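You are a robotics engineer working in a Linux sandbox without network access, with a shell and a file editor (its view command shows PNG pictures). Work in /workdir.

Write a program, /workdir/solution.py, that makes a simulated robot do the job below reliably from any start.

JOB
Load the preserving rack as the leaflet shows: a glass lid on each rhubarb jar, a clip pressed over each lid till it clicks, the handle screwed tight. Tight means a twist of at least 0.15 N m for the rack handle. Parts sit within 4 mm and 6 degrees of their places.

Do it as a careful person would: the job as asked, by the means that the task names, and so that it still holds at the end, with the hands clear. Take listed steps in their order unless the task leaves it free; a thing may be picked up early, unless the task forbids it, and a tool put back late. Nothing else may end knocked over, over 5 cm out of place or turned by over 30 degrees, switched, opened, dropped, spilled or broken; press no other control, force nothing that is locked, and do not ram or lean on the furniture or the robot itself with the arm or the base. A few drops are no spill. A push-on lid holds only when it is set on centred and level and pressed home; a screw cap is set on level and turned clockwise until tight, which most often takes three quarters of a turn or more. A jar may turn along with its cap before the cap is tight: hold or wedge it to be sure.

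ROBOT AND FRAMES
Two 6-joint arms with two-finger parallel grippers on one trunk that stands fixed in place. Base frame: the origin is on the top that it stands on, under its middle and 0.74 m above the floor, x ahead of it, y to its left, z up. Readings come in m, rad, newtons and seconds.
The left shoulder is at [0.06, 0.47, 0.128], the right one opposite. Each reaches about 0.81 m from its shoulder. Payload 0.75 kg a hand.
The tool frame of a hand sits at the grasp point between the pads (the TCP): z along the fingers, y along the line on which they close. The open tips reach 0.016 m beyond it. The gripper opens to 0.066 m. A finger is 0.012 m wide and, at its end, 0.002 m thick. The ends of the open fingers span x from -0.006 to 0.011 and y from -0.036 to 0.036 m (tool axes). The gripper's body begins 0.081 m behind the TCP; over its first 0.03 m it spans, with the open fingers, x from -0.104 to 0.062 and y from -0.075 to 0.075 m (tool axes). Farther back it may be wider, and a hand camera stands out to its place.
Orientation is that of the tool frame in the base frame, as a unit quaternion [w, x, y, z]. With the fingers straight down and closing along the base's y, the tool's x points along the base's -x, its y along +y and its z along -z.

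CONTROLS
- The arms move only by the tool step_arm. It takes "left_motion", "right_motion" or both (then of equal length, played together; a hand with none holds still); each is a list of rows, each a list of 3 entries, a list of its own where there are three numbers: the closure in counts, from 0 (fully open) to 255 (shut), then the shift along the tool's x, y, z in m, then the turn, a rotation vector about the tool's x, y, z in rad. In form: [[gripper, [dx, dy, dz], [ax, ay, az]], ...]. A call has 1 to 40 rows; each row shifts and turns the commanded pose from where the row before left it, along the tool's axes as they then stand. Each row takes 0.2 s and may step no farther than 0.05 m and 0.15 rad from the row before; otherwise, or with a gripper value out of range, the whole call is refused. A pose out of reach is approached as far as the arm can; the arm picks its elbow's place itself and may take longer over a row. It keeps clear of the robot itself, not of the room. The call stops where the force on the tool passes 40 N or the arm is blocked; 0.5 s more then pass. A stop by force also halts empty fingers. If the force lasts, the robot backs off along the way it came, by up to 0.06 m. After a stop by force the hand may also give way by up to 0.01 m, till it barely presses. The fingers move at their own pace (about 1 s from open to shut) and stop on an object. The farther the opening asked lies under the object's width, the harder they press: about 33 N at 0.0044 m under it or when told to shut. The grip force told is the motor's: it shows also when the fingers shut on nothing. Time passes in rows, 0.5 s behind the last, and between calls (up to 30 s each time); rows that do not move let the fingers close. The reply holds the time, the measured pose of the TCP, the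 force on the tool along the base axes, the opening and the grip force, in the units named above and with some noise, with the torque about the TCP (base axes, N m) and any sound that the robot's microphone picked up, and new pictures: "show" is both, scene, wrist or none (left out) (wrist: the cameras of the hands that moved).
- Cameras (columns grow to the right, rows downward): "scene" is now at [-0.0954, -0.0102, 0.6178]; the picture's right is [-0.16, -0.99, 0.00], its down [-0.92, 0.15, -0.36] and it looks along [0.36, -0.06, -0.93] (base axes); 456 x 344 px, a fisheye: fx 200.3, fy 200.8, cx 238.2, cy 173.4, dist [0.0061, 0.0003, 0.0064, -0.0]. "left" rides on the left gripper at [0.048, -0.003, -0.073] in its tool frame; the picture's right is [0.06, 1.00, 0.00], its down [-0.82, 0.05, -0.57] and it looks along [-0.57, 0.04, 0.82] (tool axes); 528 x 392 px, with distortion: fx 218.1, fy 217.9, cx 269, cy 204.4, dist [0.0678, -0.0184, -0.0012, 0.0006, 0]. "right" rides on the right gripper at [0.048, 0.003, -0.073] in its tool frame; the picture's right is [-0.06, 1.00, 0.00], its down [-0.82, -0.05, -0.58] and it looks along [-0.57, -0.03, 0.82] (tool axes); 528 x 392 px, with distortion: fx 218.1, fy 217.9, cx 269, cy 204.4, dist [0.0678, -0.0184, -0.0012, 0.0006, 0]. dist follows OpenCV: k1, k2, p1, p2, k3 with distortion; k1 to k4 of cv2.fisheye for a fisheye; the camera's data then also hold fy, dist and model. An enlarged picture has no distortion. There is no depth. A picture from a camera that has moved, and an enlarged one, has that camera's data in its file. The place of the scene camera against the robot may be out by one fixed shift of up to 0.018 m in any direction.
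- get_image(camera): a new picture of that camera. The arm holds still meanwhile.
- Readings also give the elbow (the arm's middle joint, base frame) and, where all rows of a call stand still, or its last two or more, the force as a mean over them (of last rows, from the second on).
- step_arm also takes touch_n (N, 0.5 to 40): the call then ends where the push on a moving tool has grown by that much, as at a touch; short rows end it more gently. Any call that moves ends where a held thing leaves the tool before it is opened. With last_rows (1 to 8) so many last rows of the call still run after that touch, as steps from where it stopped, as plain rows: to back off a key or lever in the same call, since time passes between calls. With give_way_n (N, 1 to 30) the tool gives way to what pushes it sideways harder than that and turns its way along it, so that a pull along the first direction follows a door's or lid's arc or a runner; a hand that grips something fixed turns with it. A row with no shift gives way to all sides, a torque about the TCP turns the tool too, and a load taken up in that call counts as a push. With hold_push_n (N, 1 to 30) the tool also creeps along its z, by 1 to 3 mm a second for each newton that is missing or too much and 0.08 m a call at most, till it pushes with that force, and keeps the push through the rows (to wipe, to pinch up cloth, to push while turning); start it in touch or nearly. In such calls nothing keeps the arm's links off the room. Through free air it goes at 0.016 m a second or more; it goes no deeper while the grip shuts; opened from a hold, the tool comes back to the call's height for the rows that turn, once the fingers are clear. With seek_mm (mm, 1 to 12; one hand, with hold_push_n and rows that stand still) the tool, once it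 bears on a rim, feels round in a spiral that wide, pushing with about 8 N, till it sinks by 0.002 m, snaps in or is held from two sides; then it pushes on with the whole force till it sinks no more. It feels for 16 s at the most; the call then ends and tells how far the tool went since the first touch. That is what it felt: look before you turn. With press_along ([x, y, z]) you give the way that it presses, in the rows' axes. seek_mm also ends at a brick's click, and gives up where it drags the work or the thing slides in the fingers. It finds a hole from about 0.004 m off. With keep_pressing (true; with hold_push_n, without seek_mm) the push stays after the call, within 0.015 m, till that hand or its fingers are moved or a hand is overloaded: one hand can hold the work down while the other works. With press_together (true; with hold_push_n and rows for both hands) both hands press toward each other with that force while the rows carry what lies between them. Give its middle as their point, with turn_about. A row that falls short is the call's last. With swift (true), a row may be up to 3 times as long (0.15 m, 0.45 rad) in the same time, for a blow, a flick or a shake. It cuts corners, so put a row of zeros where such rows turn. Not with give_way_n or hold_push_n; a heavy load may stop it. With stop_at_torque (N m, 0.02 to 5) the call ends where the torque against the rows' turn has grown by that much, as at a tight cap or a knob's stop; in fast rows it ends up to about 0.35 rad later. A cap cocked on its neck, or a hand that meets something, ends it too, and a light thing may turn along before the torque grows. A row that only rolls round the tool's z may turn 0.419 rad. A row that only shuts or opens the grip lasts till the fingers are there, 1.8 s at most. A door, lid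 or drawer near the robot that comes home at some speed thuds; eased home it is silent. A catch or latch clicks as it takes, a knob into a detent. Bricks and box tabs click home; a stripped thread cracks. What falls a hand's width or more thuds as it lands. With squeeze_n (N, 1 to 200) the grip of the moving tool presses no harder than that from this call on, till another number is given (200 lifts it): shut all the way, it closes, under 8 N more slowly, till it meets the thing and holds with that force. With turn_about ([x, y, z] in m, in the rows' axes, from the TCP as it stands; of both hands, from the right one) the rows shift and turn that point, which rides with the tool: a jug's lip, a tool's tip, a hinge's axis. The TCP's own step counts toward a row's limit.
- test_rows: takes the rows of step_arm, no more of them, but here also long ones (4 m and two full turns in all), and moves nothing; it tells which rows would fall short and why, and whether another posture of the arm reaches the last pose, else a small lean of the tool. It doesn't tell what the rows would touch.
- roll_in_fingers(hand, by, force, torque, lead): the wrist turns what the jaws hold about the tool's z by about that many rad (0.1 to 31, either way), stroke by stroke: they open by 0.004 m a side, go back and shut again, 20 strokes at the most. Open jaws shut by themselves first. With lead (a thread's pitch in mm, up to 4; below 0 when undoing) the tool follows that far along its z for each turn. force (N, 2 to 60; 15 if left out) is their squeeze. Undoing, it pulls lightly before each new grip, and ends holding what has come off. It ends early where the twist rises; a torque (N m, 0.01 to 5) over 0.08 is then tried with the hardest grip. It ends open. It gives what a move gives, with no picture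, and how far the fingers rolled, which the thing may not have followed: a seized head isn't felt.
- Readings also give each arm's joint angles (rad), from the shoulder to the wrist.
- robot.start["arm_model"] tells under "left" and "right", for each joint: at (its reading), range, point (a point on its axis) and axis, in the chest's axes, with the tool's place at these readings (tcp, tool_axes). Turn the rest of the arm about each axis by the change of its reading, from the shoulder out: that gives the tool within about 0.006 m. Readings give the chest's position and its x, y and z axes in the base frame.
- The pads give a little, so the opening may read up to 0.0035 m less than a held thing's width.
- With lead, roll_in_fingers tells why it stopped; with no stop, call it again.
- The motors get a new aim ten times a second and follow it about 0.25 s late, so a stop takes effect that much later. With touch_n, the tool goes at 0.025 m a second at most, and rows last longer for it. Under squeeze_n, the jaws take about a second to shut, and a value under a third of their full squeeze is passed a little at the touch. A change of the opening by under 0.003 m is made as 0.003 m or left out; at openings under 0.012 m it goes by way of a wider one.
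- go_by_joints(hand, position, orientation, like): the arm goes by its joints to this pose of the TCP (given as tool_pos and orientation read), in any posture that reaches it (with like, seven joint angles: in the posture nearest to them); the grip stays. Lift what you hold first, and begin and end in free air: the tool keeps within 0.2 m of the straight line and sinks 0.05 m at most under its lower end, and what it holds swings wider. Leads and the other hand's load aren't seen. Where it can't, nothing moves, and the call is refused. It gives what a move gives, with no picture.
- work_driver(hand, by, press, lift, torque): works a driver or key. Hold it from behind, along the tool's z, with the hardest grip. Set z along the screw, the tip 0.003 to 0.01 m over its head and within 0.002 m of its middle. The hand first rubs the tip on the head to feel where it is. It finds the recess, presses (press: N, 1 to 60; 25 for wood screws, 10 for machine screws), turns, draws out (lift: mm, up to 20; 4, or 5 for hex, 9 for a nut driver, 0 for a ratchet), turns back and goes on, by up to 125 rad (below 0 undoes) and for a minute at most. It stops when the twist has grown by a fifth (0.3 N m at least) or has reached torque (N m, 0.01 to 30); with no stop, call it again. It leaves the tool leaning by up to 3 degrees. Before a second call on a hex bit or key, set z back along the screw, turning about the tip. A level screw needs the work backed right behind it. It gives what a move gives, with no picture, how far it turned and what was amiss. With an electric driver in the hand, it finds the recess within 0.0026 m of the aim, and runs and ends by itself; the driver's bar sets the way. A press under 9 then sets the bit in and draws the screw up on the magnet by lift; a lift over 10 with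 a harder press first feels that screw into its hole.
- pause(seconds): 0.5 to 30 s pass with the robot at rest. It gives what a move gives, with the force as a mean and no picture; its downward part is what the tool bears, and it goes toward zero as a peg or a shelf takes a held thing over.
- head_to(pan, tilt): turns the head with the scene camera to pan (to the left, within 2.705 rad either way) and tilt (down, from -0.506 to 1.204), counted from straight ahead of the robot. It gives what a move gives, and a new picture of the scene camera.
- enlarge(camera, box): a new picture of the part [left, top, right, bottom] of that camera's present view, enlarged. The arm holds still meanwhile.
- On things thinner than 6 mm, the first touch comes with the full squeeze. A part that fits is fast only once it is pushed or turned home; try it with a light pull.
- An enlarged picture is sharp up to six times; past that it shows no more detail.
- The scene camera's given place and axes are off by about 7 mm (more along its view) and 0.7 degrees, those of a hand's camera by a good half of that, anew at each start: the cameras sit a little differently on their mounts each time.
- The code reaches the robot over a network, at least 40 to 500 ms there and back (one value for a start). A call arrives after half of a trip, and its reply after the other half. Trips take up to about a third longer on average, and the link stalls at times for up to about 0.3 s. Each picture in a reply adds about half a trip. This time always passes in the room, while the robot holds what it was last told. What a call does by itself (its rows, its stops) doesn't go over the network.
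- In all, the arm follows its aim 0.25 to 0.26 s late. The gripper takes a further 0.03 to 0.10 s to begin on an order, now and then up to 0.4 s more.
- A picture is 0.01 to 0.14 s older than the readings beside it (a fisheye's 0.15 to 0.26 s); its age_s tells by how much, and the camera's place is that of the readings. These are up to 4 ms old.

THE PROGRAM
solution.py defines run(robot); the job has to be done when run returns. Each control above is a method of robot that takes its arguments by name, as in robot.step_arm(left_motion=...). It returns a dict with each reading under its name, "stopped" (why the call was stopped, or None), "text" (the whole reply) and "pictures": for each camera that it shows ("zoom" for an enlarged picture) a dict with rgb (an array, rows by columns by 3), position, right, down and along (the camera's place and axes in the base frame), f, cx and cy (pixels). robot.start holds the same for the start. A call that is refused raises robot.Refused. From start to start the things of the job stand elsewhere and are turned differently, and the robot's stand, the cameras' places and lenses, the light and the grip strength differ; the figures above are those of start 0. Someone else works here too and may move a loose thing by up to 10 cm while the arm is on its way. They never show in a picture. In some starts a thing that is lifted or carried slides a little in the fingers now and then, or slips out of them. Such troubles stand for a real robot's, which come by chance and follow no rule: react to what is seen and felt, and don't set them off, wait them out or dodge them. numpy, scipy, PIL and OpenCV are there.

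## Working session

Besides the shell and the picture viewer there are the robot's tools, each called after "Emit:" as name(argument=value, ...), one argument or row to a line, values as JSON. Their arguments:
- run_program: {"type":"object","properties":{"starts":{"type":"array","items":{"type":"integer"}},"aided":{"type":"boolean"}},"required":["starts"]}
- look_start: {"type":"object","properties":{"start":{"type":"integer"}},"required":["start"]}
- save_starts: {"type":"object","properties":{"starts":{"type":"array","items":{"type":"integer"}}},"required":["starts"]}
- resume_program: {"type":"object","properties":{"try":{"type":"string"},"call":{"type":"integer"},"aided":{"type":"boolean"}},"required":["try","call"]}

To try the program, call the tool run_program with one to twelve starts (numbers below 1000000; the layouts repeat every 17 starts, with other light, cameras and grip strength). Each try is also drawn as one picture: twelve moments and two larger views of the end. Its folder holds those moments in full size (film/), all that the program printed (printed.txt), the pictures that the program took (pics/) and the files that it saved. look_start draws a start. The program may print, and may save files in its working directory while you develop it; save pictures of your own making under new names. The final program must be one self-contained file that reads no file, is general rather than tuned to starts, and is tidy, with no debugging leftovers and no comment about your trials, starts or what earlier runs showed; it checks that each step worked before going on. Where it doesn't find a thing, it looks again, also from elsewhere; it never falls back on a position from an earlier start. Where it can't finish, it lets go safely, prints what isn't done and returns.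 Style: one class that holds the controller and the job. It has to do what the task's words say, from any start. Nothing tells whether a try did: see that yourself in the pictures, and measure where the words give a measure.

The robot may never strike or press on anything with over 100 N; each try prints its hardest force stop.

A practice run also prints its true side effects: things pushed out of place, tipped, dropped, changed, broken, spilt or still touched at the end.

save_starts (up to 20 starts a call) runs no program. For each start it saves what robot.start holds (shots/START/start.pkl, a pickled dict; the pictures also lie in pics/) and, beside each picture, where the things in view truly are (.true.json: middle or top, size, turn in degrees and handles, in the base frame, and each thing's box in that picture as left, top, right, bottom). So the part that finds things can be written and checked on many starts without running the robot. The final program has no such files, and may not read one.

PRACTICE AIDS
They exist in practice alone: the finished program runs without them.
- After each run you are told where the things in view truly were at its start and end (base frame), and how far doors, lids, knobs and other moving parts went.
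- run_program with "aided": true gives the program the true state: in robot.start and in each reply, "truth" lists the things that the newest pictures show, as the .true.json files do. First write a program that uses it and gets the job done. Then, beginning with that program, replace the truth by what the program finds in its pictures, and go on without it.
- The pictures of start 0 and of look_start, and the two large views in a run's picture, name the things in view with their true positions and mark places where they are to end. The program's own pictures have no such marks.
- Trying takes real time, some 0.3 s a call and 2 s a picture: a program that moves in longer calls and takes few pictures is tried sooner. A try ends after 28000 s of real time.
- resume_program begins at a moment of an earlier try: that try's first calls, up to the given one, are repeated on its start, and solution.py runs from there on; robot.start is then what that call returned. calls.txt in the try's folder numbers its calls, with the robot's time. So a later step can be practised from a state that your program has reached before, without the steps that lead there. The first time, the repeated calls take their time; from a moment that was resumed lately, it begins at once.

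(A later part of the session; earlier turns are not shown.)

```bash
cd /workdir && ls && wc -l src/*.py && cat src/a_geometry.py
```

```text
dev
mk.sh
pics
runs
shots
solution.py
src
start0
tools
view
  145 src/a_geometry.py
  303 src/b_vision.py
  261 src/c_control.py
  134 src/d_job.py
   35 src/t1.py
   50 src/t2.py
   63 src/z_dev.py
  991 total
"""Loads the preserving rack: four jars, a glass lid and a spring clip on each, and the screwed handle.

Parts are found by fitting edge models to the pictures.  The arms are soft and their readings are
skewed, so every grasp and every placing is steered by the hand's own camera.
"""
from types import SimpleNamespace

import cv2
import numpy as np
from scipy.spatial.transform import Rotation

UP = np.array([0.0, 0.0, 1.0])
FLAT = np.array([1.0, 1.0, 0.0])
OPEN, SHUT = 0, 255
FULL_OPENING = 0.066


# ---------------------------------------------------------------- geometry

def unit(v):
    return v / (np.linalg.norm(v, axis=-1, keepdims=True) + 1e-12)


def norm(v):
    return np.linalg.norm(v, axis=-1)


def turn(vector):
    return Rotation.from_rotvec(vector).as_matrix()


def turn_of(matrix):
    return Rotation.from_matrix(matrix).as_rotvec()


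def about_y(angle):
    c, s = np.cos(angle), np.sin(angle)
    return np.array([[c, 0, s], [0, 1, 0], [-s, 0, c]])


def about_z(angle):
    c, s = np.cos(angle), np.sin(angle)
    return np.array([[c, -s, 0], [s, c, 0], [0, 0, 1]])


def wrap(angle, period=2 * np.pi):
    return (angle + period / 2) % period - period / 2


def yaw_of(R):
    return np.arctan2(R[1, 0] - R[0, 1], R[0, 0] + R[1, 1])


def tilt_of(R):
    return np.arccos(np.clip(R[2, 2], -1, 1))


def hand_axes(heading, lean=0.0):
    """Fingers down, leaning by `lean` toward `heading`, with the camera on the side behind."""
    return about_z(heading) @ about_y(np.pi - lean)


def between(start, end, step, angle_step):
    """Poses from just after `start` up to `end`, no farther apart than the given steps."""
    (p0, R0), (p1, R1) = start, end
    spin = turn_of(R0.T @ R1)
    count = max(1, int(np.ceil(max(norm(p1 - p0) / step, norm(spin) / angle_step))))
    return [(p0 + (p1 - p0) * i / count, R0 @ turn(spin * i / count)) for i in range(1, count + 1)]


# ---------------------------------------------------------------- the arms

SHOULDER = {"left": np.array([0.06, 0.47, 0.128]), "right": np.array([0.06, -0.47, 0.128])}
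UPPER_ARM, FOREARM, HAND = np.array([0.05955, 0.0, 0.3]), 0.3, 0.1997
WRIST_REACH = 0.583
JOINT_RANGE = np.array([[-3.0, -1.75, 0.1, -2.3, 0.22, -2.9], [3.0, 1.18, 2.75, 2.3, 2.05, 2.9]])


def bearing(hand, p):
    return np.arctan2(p[1] - SHOULDER[hand][1], p[0] - SHOULDER[hand][0])


def chain(hand, q):
    """Place and axis of each joint, and the pose of the tool."""
    R = about_z(q[0])
    axes = [UP, R[:, 1], R[:, 1]]
    R = R @ about_y(q[1])
    elbow = SHOULDER[hand] + R @ UPPER_ARM
    R = R @ about_y(q[2])
    wrist = elbow + R[:, 2] * FOREARM
    R = R @ about_z(q[3])
    axes += [R[:, 2], R[:, 1]]
    R = R @ about_y(q[4]) @ about_z(q[5])
    places = [SHOULDER[hand], SHOULDER[hand], elbow, wrist, wrist, wrist]
    return np.array(places), np.array(axes + [R[:, 2]]), (wrist + R[:, 2] * HAND, R)


def joints_for(hand, p, R, near=None):
    wrist = p - R[:, 2] * HAND - SHOULDER[hand]
    upper, kink = norm(UPPER_ARM), np.arctan2(UPPER_ARM[0], UPPER_ARM[2])
    bend = np.arccos(np.clip((wrist @ wrist - upper ** 2 - FOREARM ** 2) / (2 * upper * FOREARM), -1, 0.99))
    rise = np.arctan2(norm(wrist[:2]), wrist[2]) - np.arctan2(FOREARM * np.sin(bend), upper + FOREARM * np.cos(bend))
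    waist = np.arctan2(wrist[1], wrist[0])
    M = (about_z(waist) @ about_y(rise + bend)).T @ R
    q = np.array([waist, rise - kink, bend + kink, np.arctan2(M[1, 2], M[0, 2]),
                  np.arccos(np.clip(M[2, 2], -1, 1)), np.arctan2(M[2, 1], -M[2, 0])])
    if near is None:
        return q
    flipped = q * [1, 1, 1, 1, -1, 1] + [0, 0, 0, np.pi, 0, np.pi]
    return min((near + wrap(option - near) for option in (q, flipped)), key=lambda option: np.abs(option - near).sum())


def in_reach(hand, p, R):
    q = joints_for(hand, p, R)
    stretch = norm(p - R[:, 2] * HAND - SHOULDER[hand])
    return stretch < WRIST_REACH and np.all(q > JOINT_RANGE[0]) and np.all(q < JOINT_RANGE[1])


def joint_lag(hand, q):
    """How far each soft joint sags under the arm's weight, and how far friction makes it trail."""
    places, axes, (tool, _) = chain(hand, q)

    def lever(point, joint):
        return axes[joint] @ np.cross(UP, point - places[joint])

    elbow, wrist = places[2], places[3]
    shoulder_load = (0.9 * lever(elbow, 1) + lever(wrist, 1) + 0.5 * lever(tool, 1)) / 2.4
    elbow_load = (lever(wrist, 2) + 0.5 * lever(tool, 2)) / 1.5
    sag = -np.array([0, 60 * shoulder_load, 22 * elbow_load, 40 * lever(tool, 3), 30 * lever(tool, 4), 0])
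    play = np.array([2.5, 8 + 31 * abs(shoulder_load), 7, 2, 3.5, 2.5])
    return sag / 1000, play / 1000


def gripper_points(opening):
    """Points on the outside of the gripper, in tool axes."""
    points = []
    for side in (-1, 1):
        for back in np.linspace(0, 0.09, 7):
            y = side * (opening / 2 + 0.002 + 0.4 * back)
            points += [[0.008 + 0.2 * back, y, 0.016 - back], [-0.004 - 0.35 * back, y, 0.016 - back]]
        points.append([0.062, side * 0.018, -0.066])
    points += [[x, y, z] for x in (-0.104, -0.05, 0.0, 0.062) for y in np.linspace(-0.075, 0.075, 5)
               for z in (-0.081, -0.12)]
    return np.array(points)
```

```bash
cd /workdir && cat src/b_vision.py
```

```text
# ---------------------------------------------------------------- edge models
# An edge list has a row for each sample: point, tangent, cue and weight.  RED edges have the
# redder side, DARK edges the darker side, on the tangent's left as the camera sees it.

ANY, RED, DARK = 0, 1, 2
CUE, WEIGHT = 6, 7


def edge_list(points, tangents, cue, weight):
    n = len(points)
    return np.column_stack([points, np.broadcast_to(tangents, (n, 3)), np.full(n, cue), np.full(n, weight)])


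def segment(a, b, cue=ANY, n=8, weight=1.0):
    a, b = np.array(a, float), np.array(b, float)
    return edge_list(a + (np.arange(n)[:, None] + 0.5) / n * (b - a), unit(b - a), cue, weight)


def ring(radius, z, cue=ANY, n=40, weight=1.0, way=1):
    angle = np.arange(n) * 2 * np.pi / n
    c, s = np.cos(angle), np.sin(angle)
    return edge_list(np.c_[radius * c, radius * s, np.full(n, z)], way * np.c_[-s, c, 0 * c], cue, weight)


def flanks(radius, z0, z1, eye, cue=ANY, n=8, weight=1.0):
    """The two straight outlines of an upright cylinder."""
    distance, toward = norm(eye[:2]), np.arctan2(eye[1], eye[0])
    aside = np.arccos(min(1, radius / distance))
    lines = []
    for angle, heights in ((toward + aside, (z0, z1)), (toward - aside, (z1, z0))):
        ends = [[radius * np.cos(angle), radius * np.sin(angle), z] for z in heights]
        lines.append(segment(*ends, cue, n, weight * (distance > radius)))
    return np.vstack(lines)


def block_outline(centre, half, rounding, eye, cue):
    half, eye = half - rounding, eye - centre
    lines = []
    for k in range(3):
        i, j = (k + 1) % 3, (k + 2) % 3
        for si, sj in ((-1, -1), (-1, 1), (1, -1), (1, 1)):
            if (si * eye[i] > half[i]) != (sj * eye[j] > half[j]):
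                middle, along = np.zeros(3), np.eye(3)[k]
                middle[i], middle[j] = si * half[i], sj * half[j]
                outward = unit(np.cross(along, eye - middle))
                way = np.sign(outward @ middle)
                middle += centre + way * outward * rounding
                lines.append(segment(middle - way * along * half[k], middle + way * along * half[k], cue, 8))
    return np.vstack(lines)


def weighted(edges, factor):
    edges[:, WEIGHT] *= factor
    return edges


def near_side(edges, eye):
    return ((eye[:2] - edges[:, :2]) * edges[:, :2]).sum(1) > 0


def near_half(edges, eye):
    return edges[near_side(edges, eye)]


def far_half(edges, eye):
    return edges[~near_side(edges, eye)]


def radius_seen_at(edges, eye, z):
    """How far from the axis the lines of sight through the edges pass the height z."""
    return norm(eye[:2] + (edges[:, :2] - eye[:2]) * (z - eye[2]) / (edges[:, 2:3] - eye[2] + 1e-9))


def behind_box(points, eye, centre, half):
    sight = eye - points + 1e-12
    a, b = (centre - half - points) / sight, (centre + half - points) / sight
    return np.maximum(np.minimum(a, b).max(1), 0) < np.minimum(np.maximum(a, b).min(1), 1)


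def behind_cylinder(points, eye, radius, z0, z1):
    sight = eye - points + 1e-12
    t0, t1 = np.sort(np.clip([(z0 - points[:, 2]) / sight[:, 2], (z1 - points[:, 2]) / sight[:, 2]], 0, 1), axis=0)
    t = np.clip(-(points[:, :2] * sight[:, :2]).sum(1) / (sight[:, :2] ** 2).sum(1), t0, t1)
    return (t1 > t0) & (norm(points[:, :2] + t[:, None] * sight[:, :2]) < radius)


def jar_outline(eye):
    mouth, fruit, top = ring(0.0241, 0.075, RED), ring(0.0236, 0.0641, RED), ring(0.028, 0.075)
    mouth[radius_seen_at(mouth, eye, 0.0641) > 0.0236, CUE:] = ANY, 0.5
    return np.vstack([mouth, fruit[radius_seen_at(fruit, eye, 0.075) < 0.0241],
                      weighted(top, 1 - 0.6 * near_side(top, eye)), near_half(ring(0.028, 0.0669), eye),
                      near_half(ring(0.0251, 0.0059, RED, weight=0.5), eye),
                      near_half(ring(0.0276, 0.001, weight=0.5), eye),
                      flanks(0.0251, 0.008, 0.052, eye, RED, weight=0.5), flanks(0.0276, 0.004, 0.052, eye, weight=0.5)])


def lid_outline(eye):
    rubber = ring(0.028, 0.0085, RED)
    rubber[near_side(rubber, eye), 2] -= 0.0024
    return np.vstack([rubber, ring(0.0226, 0.0085, RED, way=-1), far_half(ring(0.0275, 0.018, weight=0.5), eye)])


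CLIP_BLOCK = np.array([0, 0, 0.0336]), np.array([0.0097, 0.0067, 0.0064])


def clip_outline(eye):
    x, y, z = 0.0295, 0.0092, 0.0272
    front = y * np.sign(eye[1])
    steel = np.vstack([line for side in (-1, 1) for line in (
        segment([-x, side * y, z], [x, side * y, z], n=16), segment([side * x, -y, z], [side * x, y, z], n=6),
        segment([side * x, front, 0.025], [side * x, front, 0.007], n=6, weight=0.5))])
    centre, half = CLIP_BLOCK
    return np.vstack([block_outline(centre, half, 0.0015, eye, RED),
                      steel[~behind_box(steel[:, :3], eye, centre, half + 0.001 * FLAT)]])


CUPS = np.array([[0.045, 0.045, 0], [-0.045, 0.045, 0], [-0.045, -0.045, 0], [0.045, -0.045, 0]])
CUP_FLOOR, CUP_RIM, STUD_TOP = 0.007, 0.027, 0.024


def rack_outline(eye):
    lines = [ring(0.009, 0.0155, n=12)]
    for k, cup in enumerate(CUPS):
        for line in ring(0.0314, CUP_RIM, n=32), near_half(ring(0.0314, CUP_FLOOR, n=24, weight=0.4), eye - cup):
            line[:, :3] += cup
            lines.append(line)
        R = about_z(k * np.pi / 2)
        z = 0 if R[:, 0] @ eye > 0.0834 else CUP_FLOOR
        lines.append(segment(R @ [0.0834, -0.06, z], R @ [0.0834, 0.06, z], n=16))
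    edges = np.vstack(lines)
    for cup in CUPS:
        points = edges[:, :3] - cup
        edges = edges[(norm(points[:, :2]) < 0.032) | ~behind_cylinder(points, eye - cup, 0.033, 0, CUP_RIM)]
    return edges


def handle_outline(eye):
    shaft = np.vstack([flanks(0.0045, 0.03, 0.106, eye, n=16), flanks(0.007, 0.001, 0.016, eye, n=5),
                       near_half(ring(0.007, 0.0, n=16), eye)])
    shaft = shaft[~behind_cylinder(shaft[:, :3], eye, 0.017, 0.11, 0.141)]
    knob = [flanks(0.016, 0.112, 0.136, eye)]
    if eye[2] > 0.15:
        knob += [ring(0.012, 0.141, n=20), near_half(ring(0.016, 0.112, n=24), eye)]
    return np.vstack([shaft] + knob)


def finger_outline(opening):
    lines = []
    for side in (-1, 1):
        front, rear = np.array([0.0075, side * opening / 2, 0.016]), np.array([-0.0025, side * opening / 2, 0.016])
        outer = front + [0, side * 0.002, 0]
        for a, b in ((outer + np.array([0.216, side * 0.397, -1]) * 0.025, outer),
                     (0.9 * front + 0.1 * rear, 0.1 * front + 0.9 * rear),
                     (rear, rear + np.array([-0.353, side * 0.095, -1]) * 0.03)):
            lines.append(segment(*((a, b)[::side]), DARK, 10))
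    return np.vstack(lines)


def kind(name, outline, solids, **more):
    """`solids` are upright cylinders (x, y, radius, foot, top) that enclose the part."""
    return SimpleNamespace(name=name, outline=outline, solids=np.array(solids), height=max(s[4] for s in solids), **more)


# mark: the height that pictures fix best; grip: the height that the pads take; depth: where on the
# pads, beyond the TCP; width: between the pads; lean: the most with which it is put in its place.
JAR = kind("jar", jar_outline, [[0, 0, 0.029, 0, 0.074]], mark=0.072, grip=0.06, depth=0.0, width=0.056, lean=0.36)
LID = kind("lid", lid_outline, [[0, 0, 0.029, 0.004, 0.018]], mark=0.0085, grip=0.0135, depth=0.01, width=0.056, lean=0.36)
CLIP = kind("clip", clip_outline, [[x, 0, 0.012, 0, 0.028] for x in (-0.023, -0.008, 0.008, 0.023)] + [[0, 0, 0.012, 0.027, 0.04]],
            mark=0.03, grip=0.0355, depth=0.01, width=0.019, lean=0.22)
HANDLE = kind("handle", handle_outline, [[0, 0, 0.007, 0, 0.107], [0, 0, 0.017, 0.107, 0.141]],
              mark=0.125, grip=0.124, depth=0.0, width=0.032, lean=0.9)
RACK = kind("rack", rack_outline, [[x, y, 0.033, 0, CUP_RIM] for x, y, _ in CUPS], mark=CUP_RIM)
HOLDER = kind("holder", None, [[0, 0, 0.017, 0, 0.04]])
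BOARD = 0.009


def new_part(of_kind, p, yaw=0.0):
    return SimpleNamespace(kind=of_kind, p=np.array(p, float), R=about_z(yaw))


def moved(edges, p, R):
    return np.column_stack([edges[:, :3] @ R.T + p, edges[:, 3:6] @ R.T, edges[:, CUE:]])


def visible_edges(eye, parts, others):
    """The edges of the parts that none of the others hides from the eye."""
    found = []
    for part in parts:
        edges = moved(part.kind.outline(part.R.T @ (eye - part.p)), part.p, part.R)
        for other in others:
            if other is not part and norm(np.cross(other.p - eye, unit(part.p - eye))) < 0.25:
                points, from_eye = (edges[:, :3] - other.p) @ other.R, (eye - other.p) @ other.R
                for x, y, *cylinder in other.kind.solids:
                    edges[behind_cylinder(points - [x, y, 0], from_eye - [x, y, 0], *cylinder), WEIGHT] = 0
        found.append(edges[edges[:, WEIGHT] > 0])
    return np.vstack(found)


# ---------------------------------------------------------------- pictures

def make_view(picture):
    rgb = np.asarray(picture["rgb"])
    return SimpleNamespace(rgb=rgb, log=np.log(rgb.astype(np.float32) + 12), slopes={},
                           eye=np.array(picture["position"], float),
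                           axes=np.array([picture["right"], picture["down"], picture["along"]], float),
                           f=np.array([picture["f"], picture.get("fy", picture["f"])]),
                           centre=np.array([picture["cx"], picture["cy"]]), dist=picture.get("dist"),
                           fisheye=picture.get("model") == "fisheye", hidden=np.zeros(rgb.shape[:2], np.uint8))


def project(view, points):
    seen = (points - view.eye) @ view.axes.T
    xy, z, k = seen[..., :2], seen[..., 2:], view.dist
    r = norm(xy)[..., None] + 1e-12
    if view.fisheye:
        angle = np.arctan2(r, z)
        xy = xy * angle * np.polyval([*k[::-1], 1], angle ** 2) / r
    else:
        xy = xy / np.maximum(z, 0.2 * r)
        if k is not None:
            r2 = np.minimum((xy ** 2).sum(-1, keepdims=True), 3)
            skewed = np.array([k[3], k[2]])
            xy = xy * (1 + k[0] * r2 + k[1] * r2 ** 2 + 2 * (xy @ skewed)[..., None]) + r2 * skewed
    return xy * view.f + view.centre


def edge_pixels(view, points, tangents):
    """Where edge points lie in the picture, their normals there, and which of them are in sight."""
    pixels = project(view, points)
    along = unit(project(view, points + tangents * 1e-4) - pixels)
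    limit = np.array(view.hidden.shape[::-1]) - 3
    index = np.clip(pixels, 0, limit).astype(int)
    sight = np.all((pixels > 2) & (pixels < limit), -1) & (view.hidden[index[..., 1], index[..., 0]] == 0)
    return pixels, along[..., ::-1] * [1, -1], sight


def edge_response(view, pixels, normals, cue, blur):
    """The contrast across supposed edges, and a score from -1 to 1 for how like an edge they are."""
    if blur not in view.slopes:
        smooth = cv2.GaussianBlur(view.log, (0, 0), blur) * np.float32(np.hypot(blur, 1) / 8)
        view.slopes[blur] = [cv2.Sobel(smooth, cv2.CV_32F, *order) for order in ((1, 0), (0, 1))]
    gx, gy = [cv2.remap(slope, pixels.astype(np.float32), None, cv2.INTER_LINEAR) for slope in view.slopes[blur]]
    nx, ny = normals[..., :1], normals[..., 1:]

    def contrast(slope):
        red, light = slope[..., 0] - slope[..., 1], slope.mean(-1)
        return np.where(cue == ANY, np.hypot(light, red), np.where(cue == RED, 1.5 * red, -light))

    across, along = contrast(gx * nx + gy * ny), np.abs(contrast(gy * nx - gx * ny))
    return across, (across - along * (cue == ANY)) / (np.hypot(across, along) + np.where(cue == DARK, 0.06, 0.02))


def grid(half, step, heights=(0.0,)):
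    ticks = np.arange(-round(half / step), round(half / step) + 1) * step
    return np.array([[x, y, z] for x in ticks for y in ticks for z in heights])


def shift_scores(view, edges, shifts, blur=2.0):
    """How well the picture shows the edges under each of the shifts."""
    scores = []
    for some in np.array_split(shifts, 1 + len(shifts) * len(edges) // 200000):
        pixels, normals, sight = edge_pixels(view, edges[:, :3] + some[:, None], edges[:, 3:6])
        weight = sight * edges[:, WEIGHT]
        score = edge_response(view, pixels, normals, edges[:, CUE], blur)[1]
        scores.append((score * weight).sum(1) / (0.7 * weight.sum(1) + 0.3 * edges[:, WEIGHT].sum()))
    return np.concatenate(scores)


def nearest_edges(view, pixels, normals, cue, reach):
    """The offset along each normal to the likeliest edge in the picture, and how sure that is."""
    offsets = np.arange(-int(2.5 * reach + 2), int(2.5 * reach + 2) + 1.0)
    strength, score = edge_response(view, pixels + offsets[:, None, None] * normals, normals, cue, 1.0)
    peak = (strength[1:-1] > strength[:-2]) & (strength[1:-1] >= strength[2:])
    sure = peak * np.maximum(score[1:-1], 0) ** 2 * np.exp(-0.5 * (offsets[1:-1, None] / reach) ** 2)
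    best, each = sure.argmax(0), np.arange(len(pixels))
    a, b, c = strength[best, each], strength[best + 1, each], strength[best + 2, each]
    return offsets[best + 1] + np.clip(0.5 * (a - c) / (a - 2 * b + c - 1e-9), -0.5, 0.5), sure[best, each]


def track(view, edges, pivot, spread, shift=(0, 0, 0), axes=np.eye(3), reaches=(5, 4, 3, 3, 2, 2, 1.5, 1.5, 1, 1)):
    """Fits the edges to the picture as a rigid body.

    `spread` is the expected size of its shift and of its turn about the pivot, along `axes`.
    Returns the shift, the turn and the share of the edges in sight that were met.
    """
    scale = np.kron(np.eye(2), axes) * spread
    state = np.linalg.solve(scale, np.r_[shift, 0, 0, 0])
    for reach in reaches:
        motion = scale @ state
        spin = turn(motion[3:])
        arms = (edges[:, :3] - pivot) @ spin.T
        points = pivot + motion[:3] + arms
        pixels, normals, sight = edge_pixels(view, points, edges[:, 3:6] @ spin.T)
        push = np.stack([((project(view, points + d * 1e-5) - pixels) * normals).sum(1) * 1e5 for d in np.eye(3)], 1)
        jacobian = np.hstack([push, np.cross(arms, push)]) @ scale
        offsets, sure = nearest_edges(view, pixels, normals, edges[:, CUE], reach)
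        weight = sight * edges[:, WEIGHT]
        firm = jacobian.T * (sure * weight / (reach ** 2 + 2))
        state = state + np.linalg.solve(firm @ jacobian + np.eye(6), firm @ offsets - state)
    motion = scale @ state
    return motion[:3], turn(motion[3:]), (sure * weight).sum() / (weight.sum() + 8)
```

```bash
cd /workdir && cat src/c_control.py
```

```text
class RackLoader:
    """The controller of the two arms and the job itself."""

    def __init__(self, robot):
        self.robot, self.now = robot, robot.start
        self.left, self.right = self.new_arm("left"), self.new_arm("right")
        self.parts = []
        self.rack = None
        self.loaded = []
        self.vacated = []

    @staticmethod
    def new_arm(name):
        # aim: the commanded pose; way: how each joint last turned; trim and usual_trim: what the lag
        # model misses; skew: the turn from the read to the true axes; lens: the camera's shift.
        return SimpleNamespace(name=name, aim=None, aim_known=False, jaws=OPEN, held=None,
                               way=np.zeros(6), trim=np.zeros(6), usual_trim=np.zeros(6),
                               skew=np.eye(3), skew_doubt=0.06, lens=np.zeros(3))

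    # ------------------------------------------------------------ readings

    def call(self, control, **arguments):
        reply = getattr(self.robot, control)(**arguments)
        if "left_tool_pos" in reply:
            self.now = reply
        return reply

    def read_pose(self, arm):
        w, x, y, z = self.now[arm.name + "_orientation"]
        return np.array(self.now[arm.name + "_tool_pos"]), Rotation.from_quat([x, y, z, w]).as_matrix()

    def read_joints(self, arm):
        rough = np.delete(self.now[arm.name + "_joint angles"], 2) * ([-1, 1, 1, -1, 1, -1] if arm is self.left else 1)
        return joints_for(arm.name, *self.read_pose(arm), rough)

    def opening(self, arm):
        return self.now[arm.name + "_opening"]

    @staticmethod
    def skew_at(arm, p):
        waist = about_z(bearing(arm.name, p))
        return waist @ arm.skew @ waist.T

    def pose(self, arm):
        p, R = self.read_pose(arm)
        return p, self.skew_at(arm, p) @ R

    # ------------------------------------------------------------ motion

    def fix_aim(self, arm):
        """Makes the commanded pose known by commanding one; the hand must be in free air."""
        if not arm.aim_known:
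            p, R = self.read_pose(arm)
            arm.aim, arm.aim_known, arm.trim = (p + 0.012 * UP, R), True, arm.usual_trim
            self.call("go_by_joints", hand=arm.name, position=arm.aim[0].tolist(),
                      orientation=list(self.now[arm.name + "_orientation"]))

    def lose_aim(self, arm):
        q = self.read_joints(arm)
        arm.aim, arm.aim_known = chain(arm.name, q + joint_lag(arm.name, q)[0])[2], False

    def play(self, arm, rows, **options):
        for first in range(0, len(rows), 40):
            reply = self.call("step_arm", **{arm.name + "_motion": rows[first:first + 40]}, **options)
            if "out of reach" in reply["text"]:
                arm.aim_known = False
            if reply["stopped"]:
                arm.aim, arm.aim_known, arm.way = self.read_pose(arm), False, np.zeros(6)
                break
        return reply

    @staticmethod
    def still(arm, count=1):
        return [[arm.jaws, [0, 0, 0], [0, 0, 0]]] * count

    @staticmethod
    def rows_to(arm, pose):
        rows = []
        for p, R in between(arm.aim, pose, 0.049, 0.148):
            last_p, last_R = arm.aim
            rows.append([arm.jaws, (last_R.T @ (p - last_p)).tolist(), turn_of(last_R.T @ R).tolist()])
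            arm.aim = p, R
        return rows

    def glide(self, arm, poses, pace=0.035, learn=True, **options):
        """Moves through the poses in straight lines, leading each joint by its sag and friction."""
        q, start, rows, shoulder_way = self.read_joints(arm), self.pose(arm), [], arm.way[1]
        origin = start[0]
        for end in poses:
            for p, R in between(start, end, pace, min(0.12, 4 * pace + 0.02)):
                ahead = joints_for(arm.name, p, self.skew_at(arm, p).T @ R, q)
                arm.way, q = np.clip(arm.way + (ahead - q) / 0.002, -1, 1), ahead
                if arm.aim_known and (norm(p - origin) > 0.05 or arm.way[1] * shoulder_way < -0.5):
                    arm.trim = arm.usual_trim
                sag, play = joint_lag(arm.name, q)
                rows += self.rows_to(arm, chain(arm.name, q + sag + arm.way * play + arm.trim)[2])
            start = end
        reply = self.play(arm, rows + self.still(arm), **options)
        if learn and not reply["stopped"]:
            arm.trim = np.clip(arm.trim + q - self.read_joints(arm), -0.05, 0.05)
            if arm.aim_known:
                arm.usual_trim = 0.93 * arm.usual_trim + 0.07 * arm.trim
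        return reply

    def shift(self, arm, step, pace=0.01, **options):
        p, R = self.pose(arm)
        return self.glide(arm, [(p + step, R)], pace, **options)

    def steer(self, arm, point, goal, leeway=0.0009, headroom=0.002):
        """Brings a point that rides with the tool to the goal.

        The last millimetres sideways are left to the wrist, whose joints have the least friction.
        """
        for _ in range(6):
            p, R = self.pose(arm)
            miss, lever = goal - p - R @ point, R @ (point + [0, 0, HAND])
            if abs(miss[2]) > headroom or norm(miss[:2]) > 0.004:
                reply = self.shift(arm, miss, 0.008)
            elif norm(miss[:2]) > leeway and -lever[2] > 0.7 * norm(lever):
                step = miss * FLAT - UP * (miss[:2] @ lever[:2]) / lever[2]
                turned = turn(np.cross(lever, step) / (lever @ lever)) @ R
                reply = self.glide(arm, [(p + (turned - R)[:, 2] * HAND, turned)])
            else:
                return True
            if reply["stopped"]:
                break
        return False

    def grip(self, arm, opening, **options):
        arm.jaws = int(round(SHUT * (1 - opening / FULL_OPENING)))
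        return self.play(arm, self.still(arm), **options)

    # ------------------------------------------------------------ room to move

    def carried(self, arm):
        """The held part, with its pose brought up to date."""
        part = arm.held
        p, R = self.pose(arm)
        part.p, part.R = p + R @ part.grasp[0], R @ part.grasp[1]
        return part

    def obstacles(self, but=()):
        """Rows of x, y, radius and top for everything that stands about."""
        rows = [[*(part.p + part.R @ [x, y, 0])[:2], radius, part.p[2] + top] for part in self.parts
                if not any(part is other for other in (self.left.held, self.right.held, *but))
                for x, y, radius, _, top in part.kind.solids]
        return np.array(rows)

    @staticmethod
    def intrusion(points, obstacles, margin, ground=BOARD):
        """How far the points would have to rise to clear the obstacles within the margin."""
        near = norm(points[:, None, :2] - obstacles[:, :2]) < obstacles[:, 2] + margin
        return (np.maximum((near * obstacles[:, 3]).max(1), ground) - points[:, 2]).max()

    def bulk(self, arm):
        """Points on the gripper and on the foot of what it holds, in tool axes."""
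        points = [gripper_points(self.opening(arm))]
        if arm.held:
            p, R = arm.held.grasp
            points += [(ring(radius, foot, n=8)[:, :3] + [x, y, 0]) @ R.T + p for x, y, radius, foot, _ in arm.held.kind.solids]
        return np.vstack(points)

    def travel(self, arm, p, R):
        """Goes to the pose round or over what is in the way; a held part stays as low as it can."""
        self.fix_aim(arm)
        start, bulk, obstacles = self.pose(arm), self.bulk(arm), self.obstacles()
        gap, margin = (0.014, 0.012) if arm.held else (0.03, 0.012)
        half_turned = start[1] @ turn(turn_of(start[1].T @ R) / 2)
        across = unit(np.cross(UP, p - start[0]))
        routes = []
        for aside in (0, -0.04, 0.04, -0.08, 0.08, -0.13, 0.13):
            via = (start[0] + p) / 2 + aside * across, half_turned
            poses = [start] + between(start, via, 0.015, 0.07) + between(via, (p, R), 0.015, 0.07)
            places = np.array([place for place, _ in poses])
            along = np.r_[0, np.cumsum(norm(np.diff(places[:, :2], axis=0)))]
            least = places[:, 2] + gap + [self.intrusion(place + bulk @ axes.T, obstacles, margin) for place, axes in poses]
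            apart = np.abs(along[:, None] - along)
            places[:, 2] = np.max([(least - np.maximum(apart - 0.015, 0)).max(1),
                                   start[0][2] - 0.5 * along, p[2] - 0.5 * apart[-1]], axis=0)
            poses = [(place, axes) for place, (_, axes) in zip(places, poses)]
            cost = along[-1] * (1 + 20 * places[:, 2].mean()) + sum(not in_reach(arm.name, *pose) for pose in poses)
            routes.append((cost, poses))
        poses = min(routes, key=lambda route: route[0])[1]
        return self.glide(arm, poses + [(p, R)], 0.022) if arm.held else self.glide(arm, poses[::2] + [poses[-1], (p, R)], 0.04)

    # ------------------------------------------------------------ seeing with the hands

    def hand_view(self, arm):
        """A picture of the hand's camera, from where the camera truly is, with the fingers blanked."""
        view = make_view(self.call("get_image", camera=arm.name)["pictures"][arm.name])
        p, R = self.pose(arm)
        skew = self.skew_at(arm, p)
        view.eye, view.axes = p + skew @ (view.eye - p) + R @ arm.lens, view.axes @ skew.T
        w = self.opening(arm) / 2
        corners = np.array([[0.01, w - 0.002, 0.019], [-0.006, w - 0.002, 0.019], [-0.03, w + 0.002, -0.05],
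                            [0.02, w + 0.004, -0.06], [0.03, w + 0.05, -0.055], [0.022, w + 0.026, -0.02]])
        for side in (-1, 1):
            rim = np.linspace(corners, np.roll(corners, -1, 0), 6).reshape(-1, 3) * [1, side, 1]
            cv2.fillConvexPoly(view.hidden, cv2.convexHull(project(view, rim @ R.T + p).astype(np.int32)), 1)
        return view

    def find_lens(self, arm):
        """Tells from the open fingertips how the camera sits on its mount."""
        view = self.hand_view(arm)
        view.hidden[:] = 0
        p, R = self.pose(arm)
        edges = moved(finger_outline(self.opening(arm)), p, R)
        shifts = grid(0.008, 0.001, np.arange(-0.014, 0.015, 0.002)) @ view.axes
        shift = shifts[shift_scores(view, edges, shifts).argmax()]
        shift, _, quality = track(view, edges, p, [0.005] * 3 + [1e-5] * 3, shift, reaches=(3, 2, 2, 1, 1))
        if quality > 0.3:
            arm.lens = arm.lens - R.T @ shift
        return quality > 0.3

    def locate(self, arm, view, parts, mark, search=0.016, least=0.25):
        """Fits standing parts, as one body, to the view; how they seem to lean corrects the arm's skew.

        `mark` is the point of them that is to come out truest.
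        """
        others = [self.carried(arm) if part is arm.held else part for part in self.parts]
        edges = visible_edges(view.eye, parts, others)
        if len(edges) < 10:
            return False
        shift, (p, _) = np.zeros(3), self.pose(arm)
        if search:
            shifts = grid(search, 0.002, (-0.008, 0, 0.008))
            shift = shifts[shift_scores(view, edges, shifts).argmax()]
        spread = [0.01 if search else 0.003] * 3 + [arm.skew_doubt] * 2 + [0.1 if search else 0.02]
        shift, spin, quality = track(view, edges, mark, spread, shift)
        self.note("locate", view, moved(moved(edges, -mark, np.eye(3)), mark + shift, spin), parts, shift, spin, quality)
        if quality < least:
            return False
        yaw = about_z(yaw_of(spin))
        level = turn(-turn_of(spin @ yaw.T) * (1.0 if arm.skew_doubt > 0.03 else 0.6))
        waist = about_z(bearing(arm.name, p))
        arm.skew, arm.skew_doubt = waist.T @ level @ waist @ arm.skew, max(0.02, arm.skew_doubt / 2)
        view.eye, view.axes = p + level @ (view.eye - p), view.axes @ level.T
        for part in parts:
            part.p, part.R = p + level @ (mark + shift - p) + yaw @ (part.p - mark), yaw @ part.R
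        return True

    def locate_held(self, arm, view, least=0.2):
        """Measures how the held part lies between the pads."""
        part, (p, R) = self.carried(arm), self.pose(arm)
        edges, pads = visible_edges(view.eye, [part], []), p + R[:, 2] * part.kind.depth
        spread = [0.004, 0.001, 0.004, 0.02, 0.06, 0.02]
        shift, spin, quality = track(view, edges, pads, spread, axes=R, reaches=(3, 3, 2, 2, 1.5, 1, 1))
        shifts = grid(0.014, 0.001)[:, [0, 2, 1]] @ R.T
        slid = track(view, edges, pads, spread, shifts[shift_scores(view, edges, shifts).argmax()], R)
        if slid[2] > quality + 0.06:
            shift, spin, quality = slid
        self.note("held", view, moved(moved(edges, -pads, np.eye(3)), pads + shift, spin), [part], R.T @ shift, R.T @ spin @ R, quality)
        if quality >= least:
            part.grasp = R.T @ (pads + shift + spin @ (part.p - pads) - p), R.T @ spin @ part.R
        return quality >= least

    @staticmethod
    def mark_of(part):
        return part.p + UP * part.kind.mark
```

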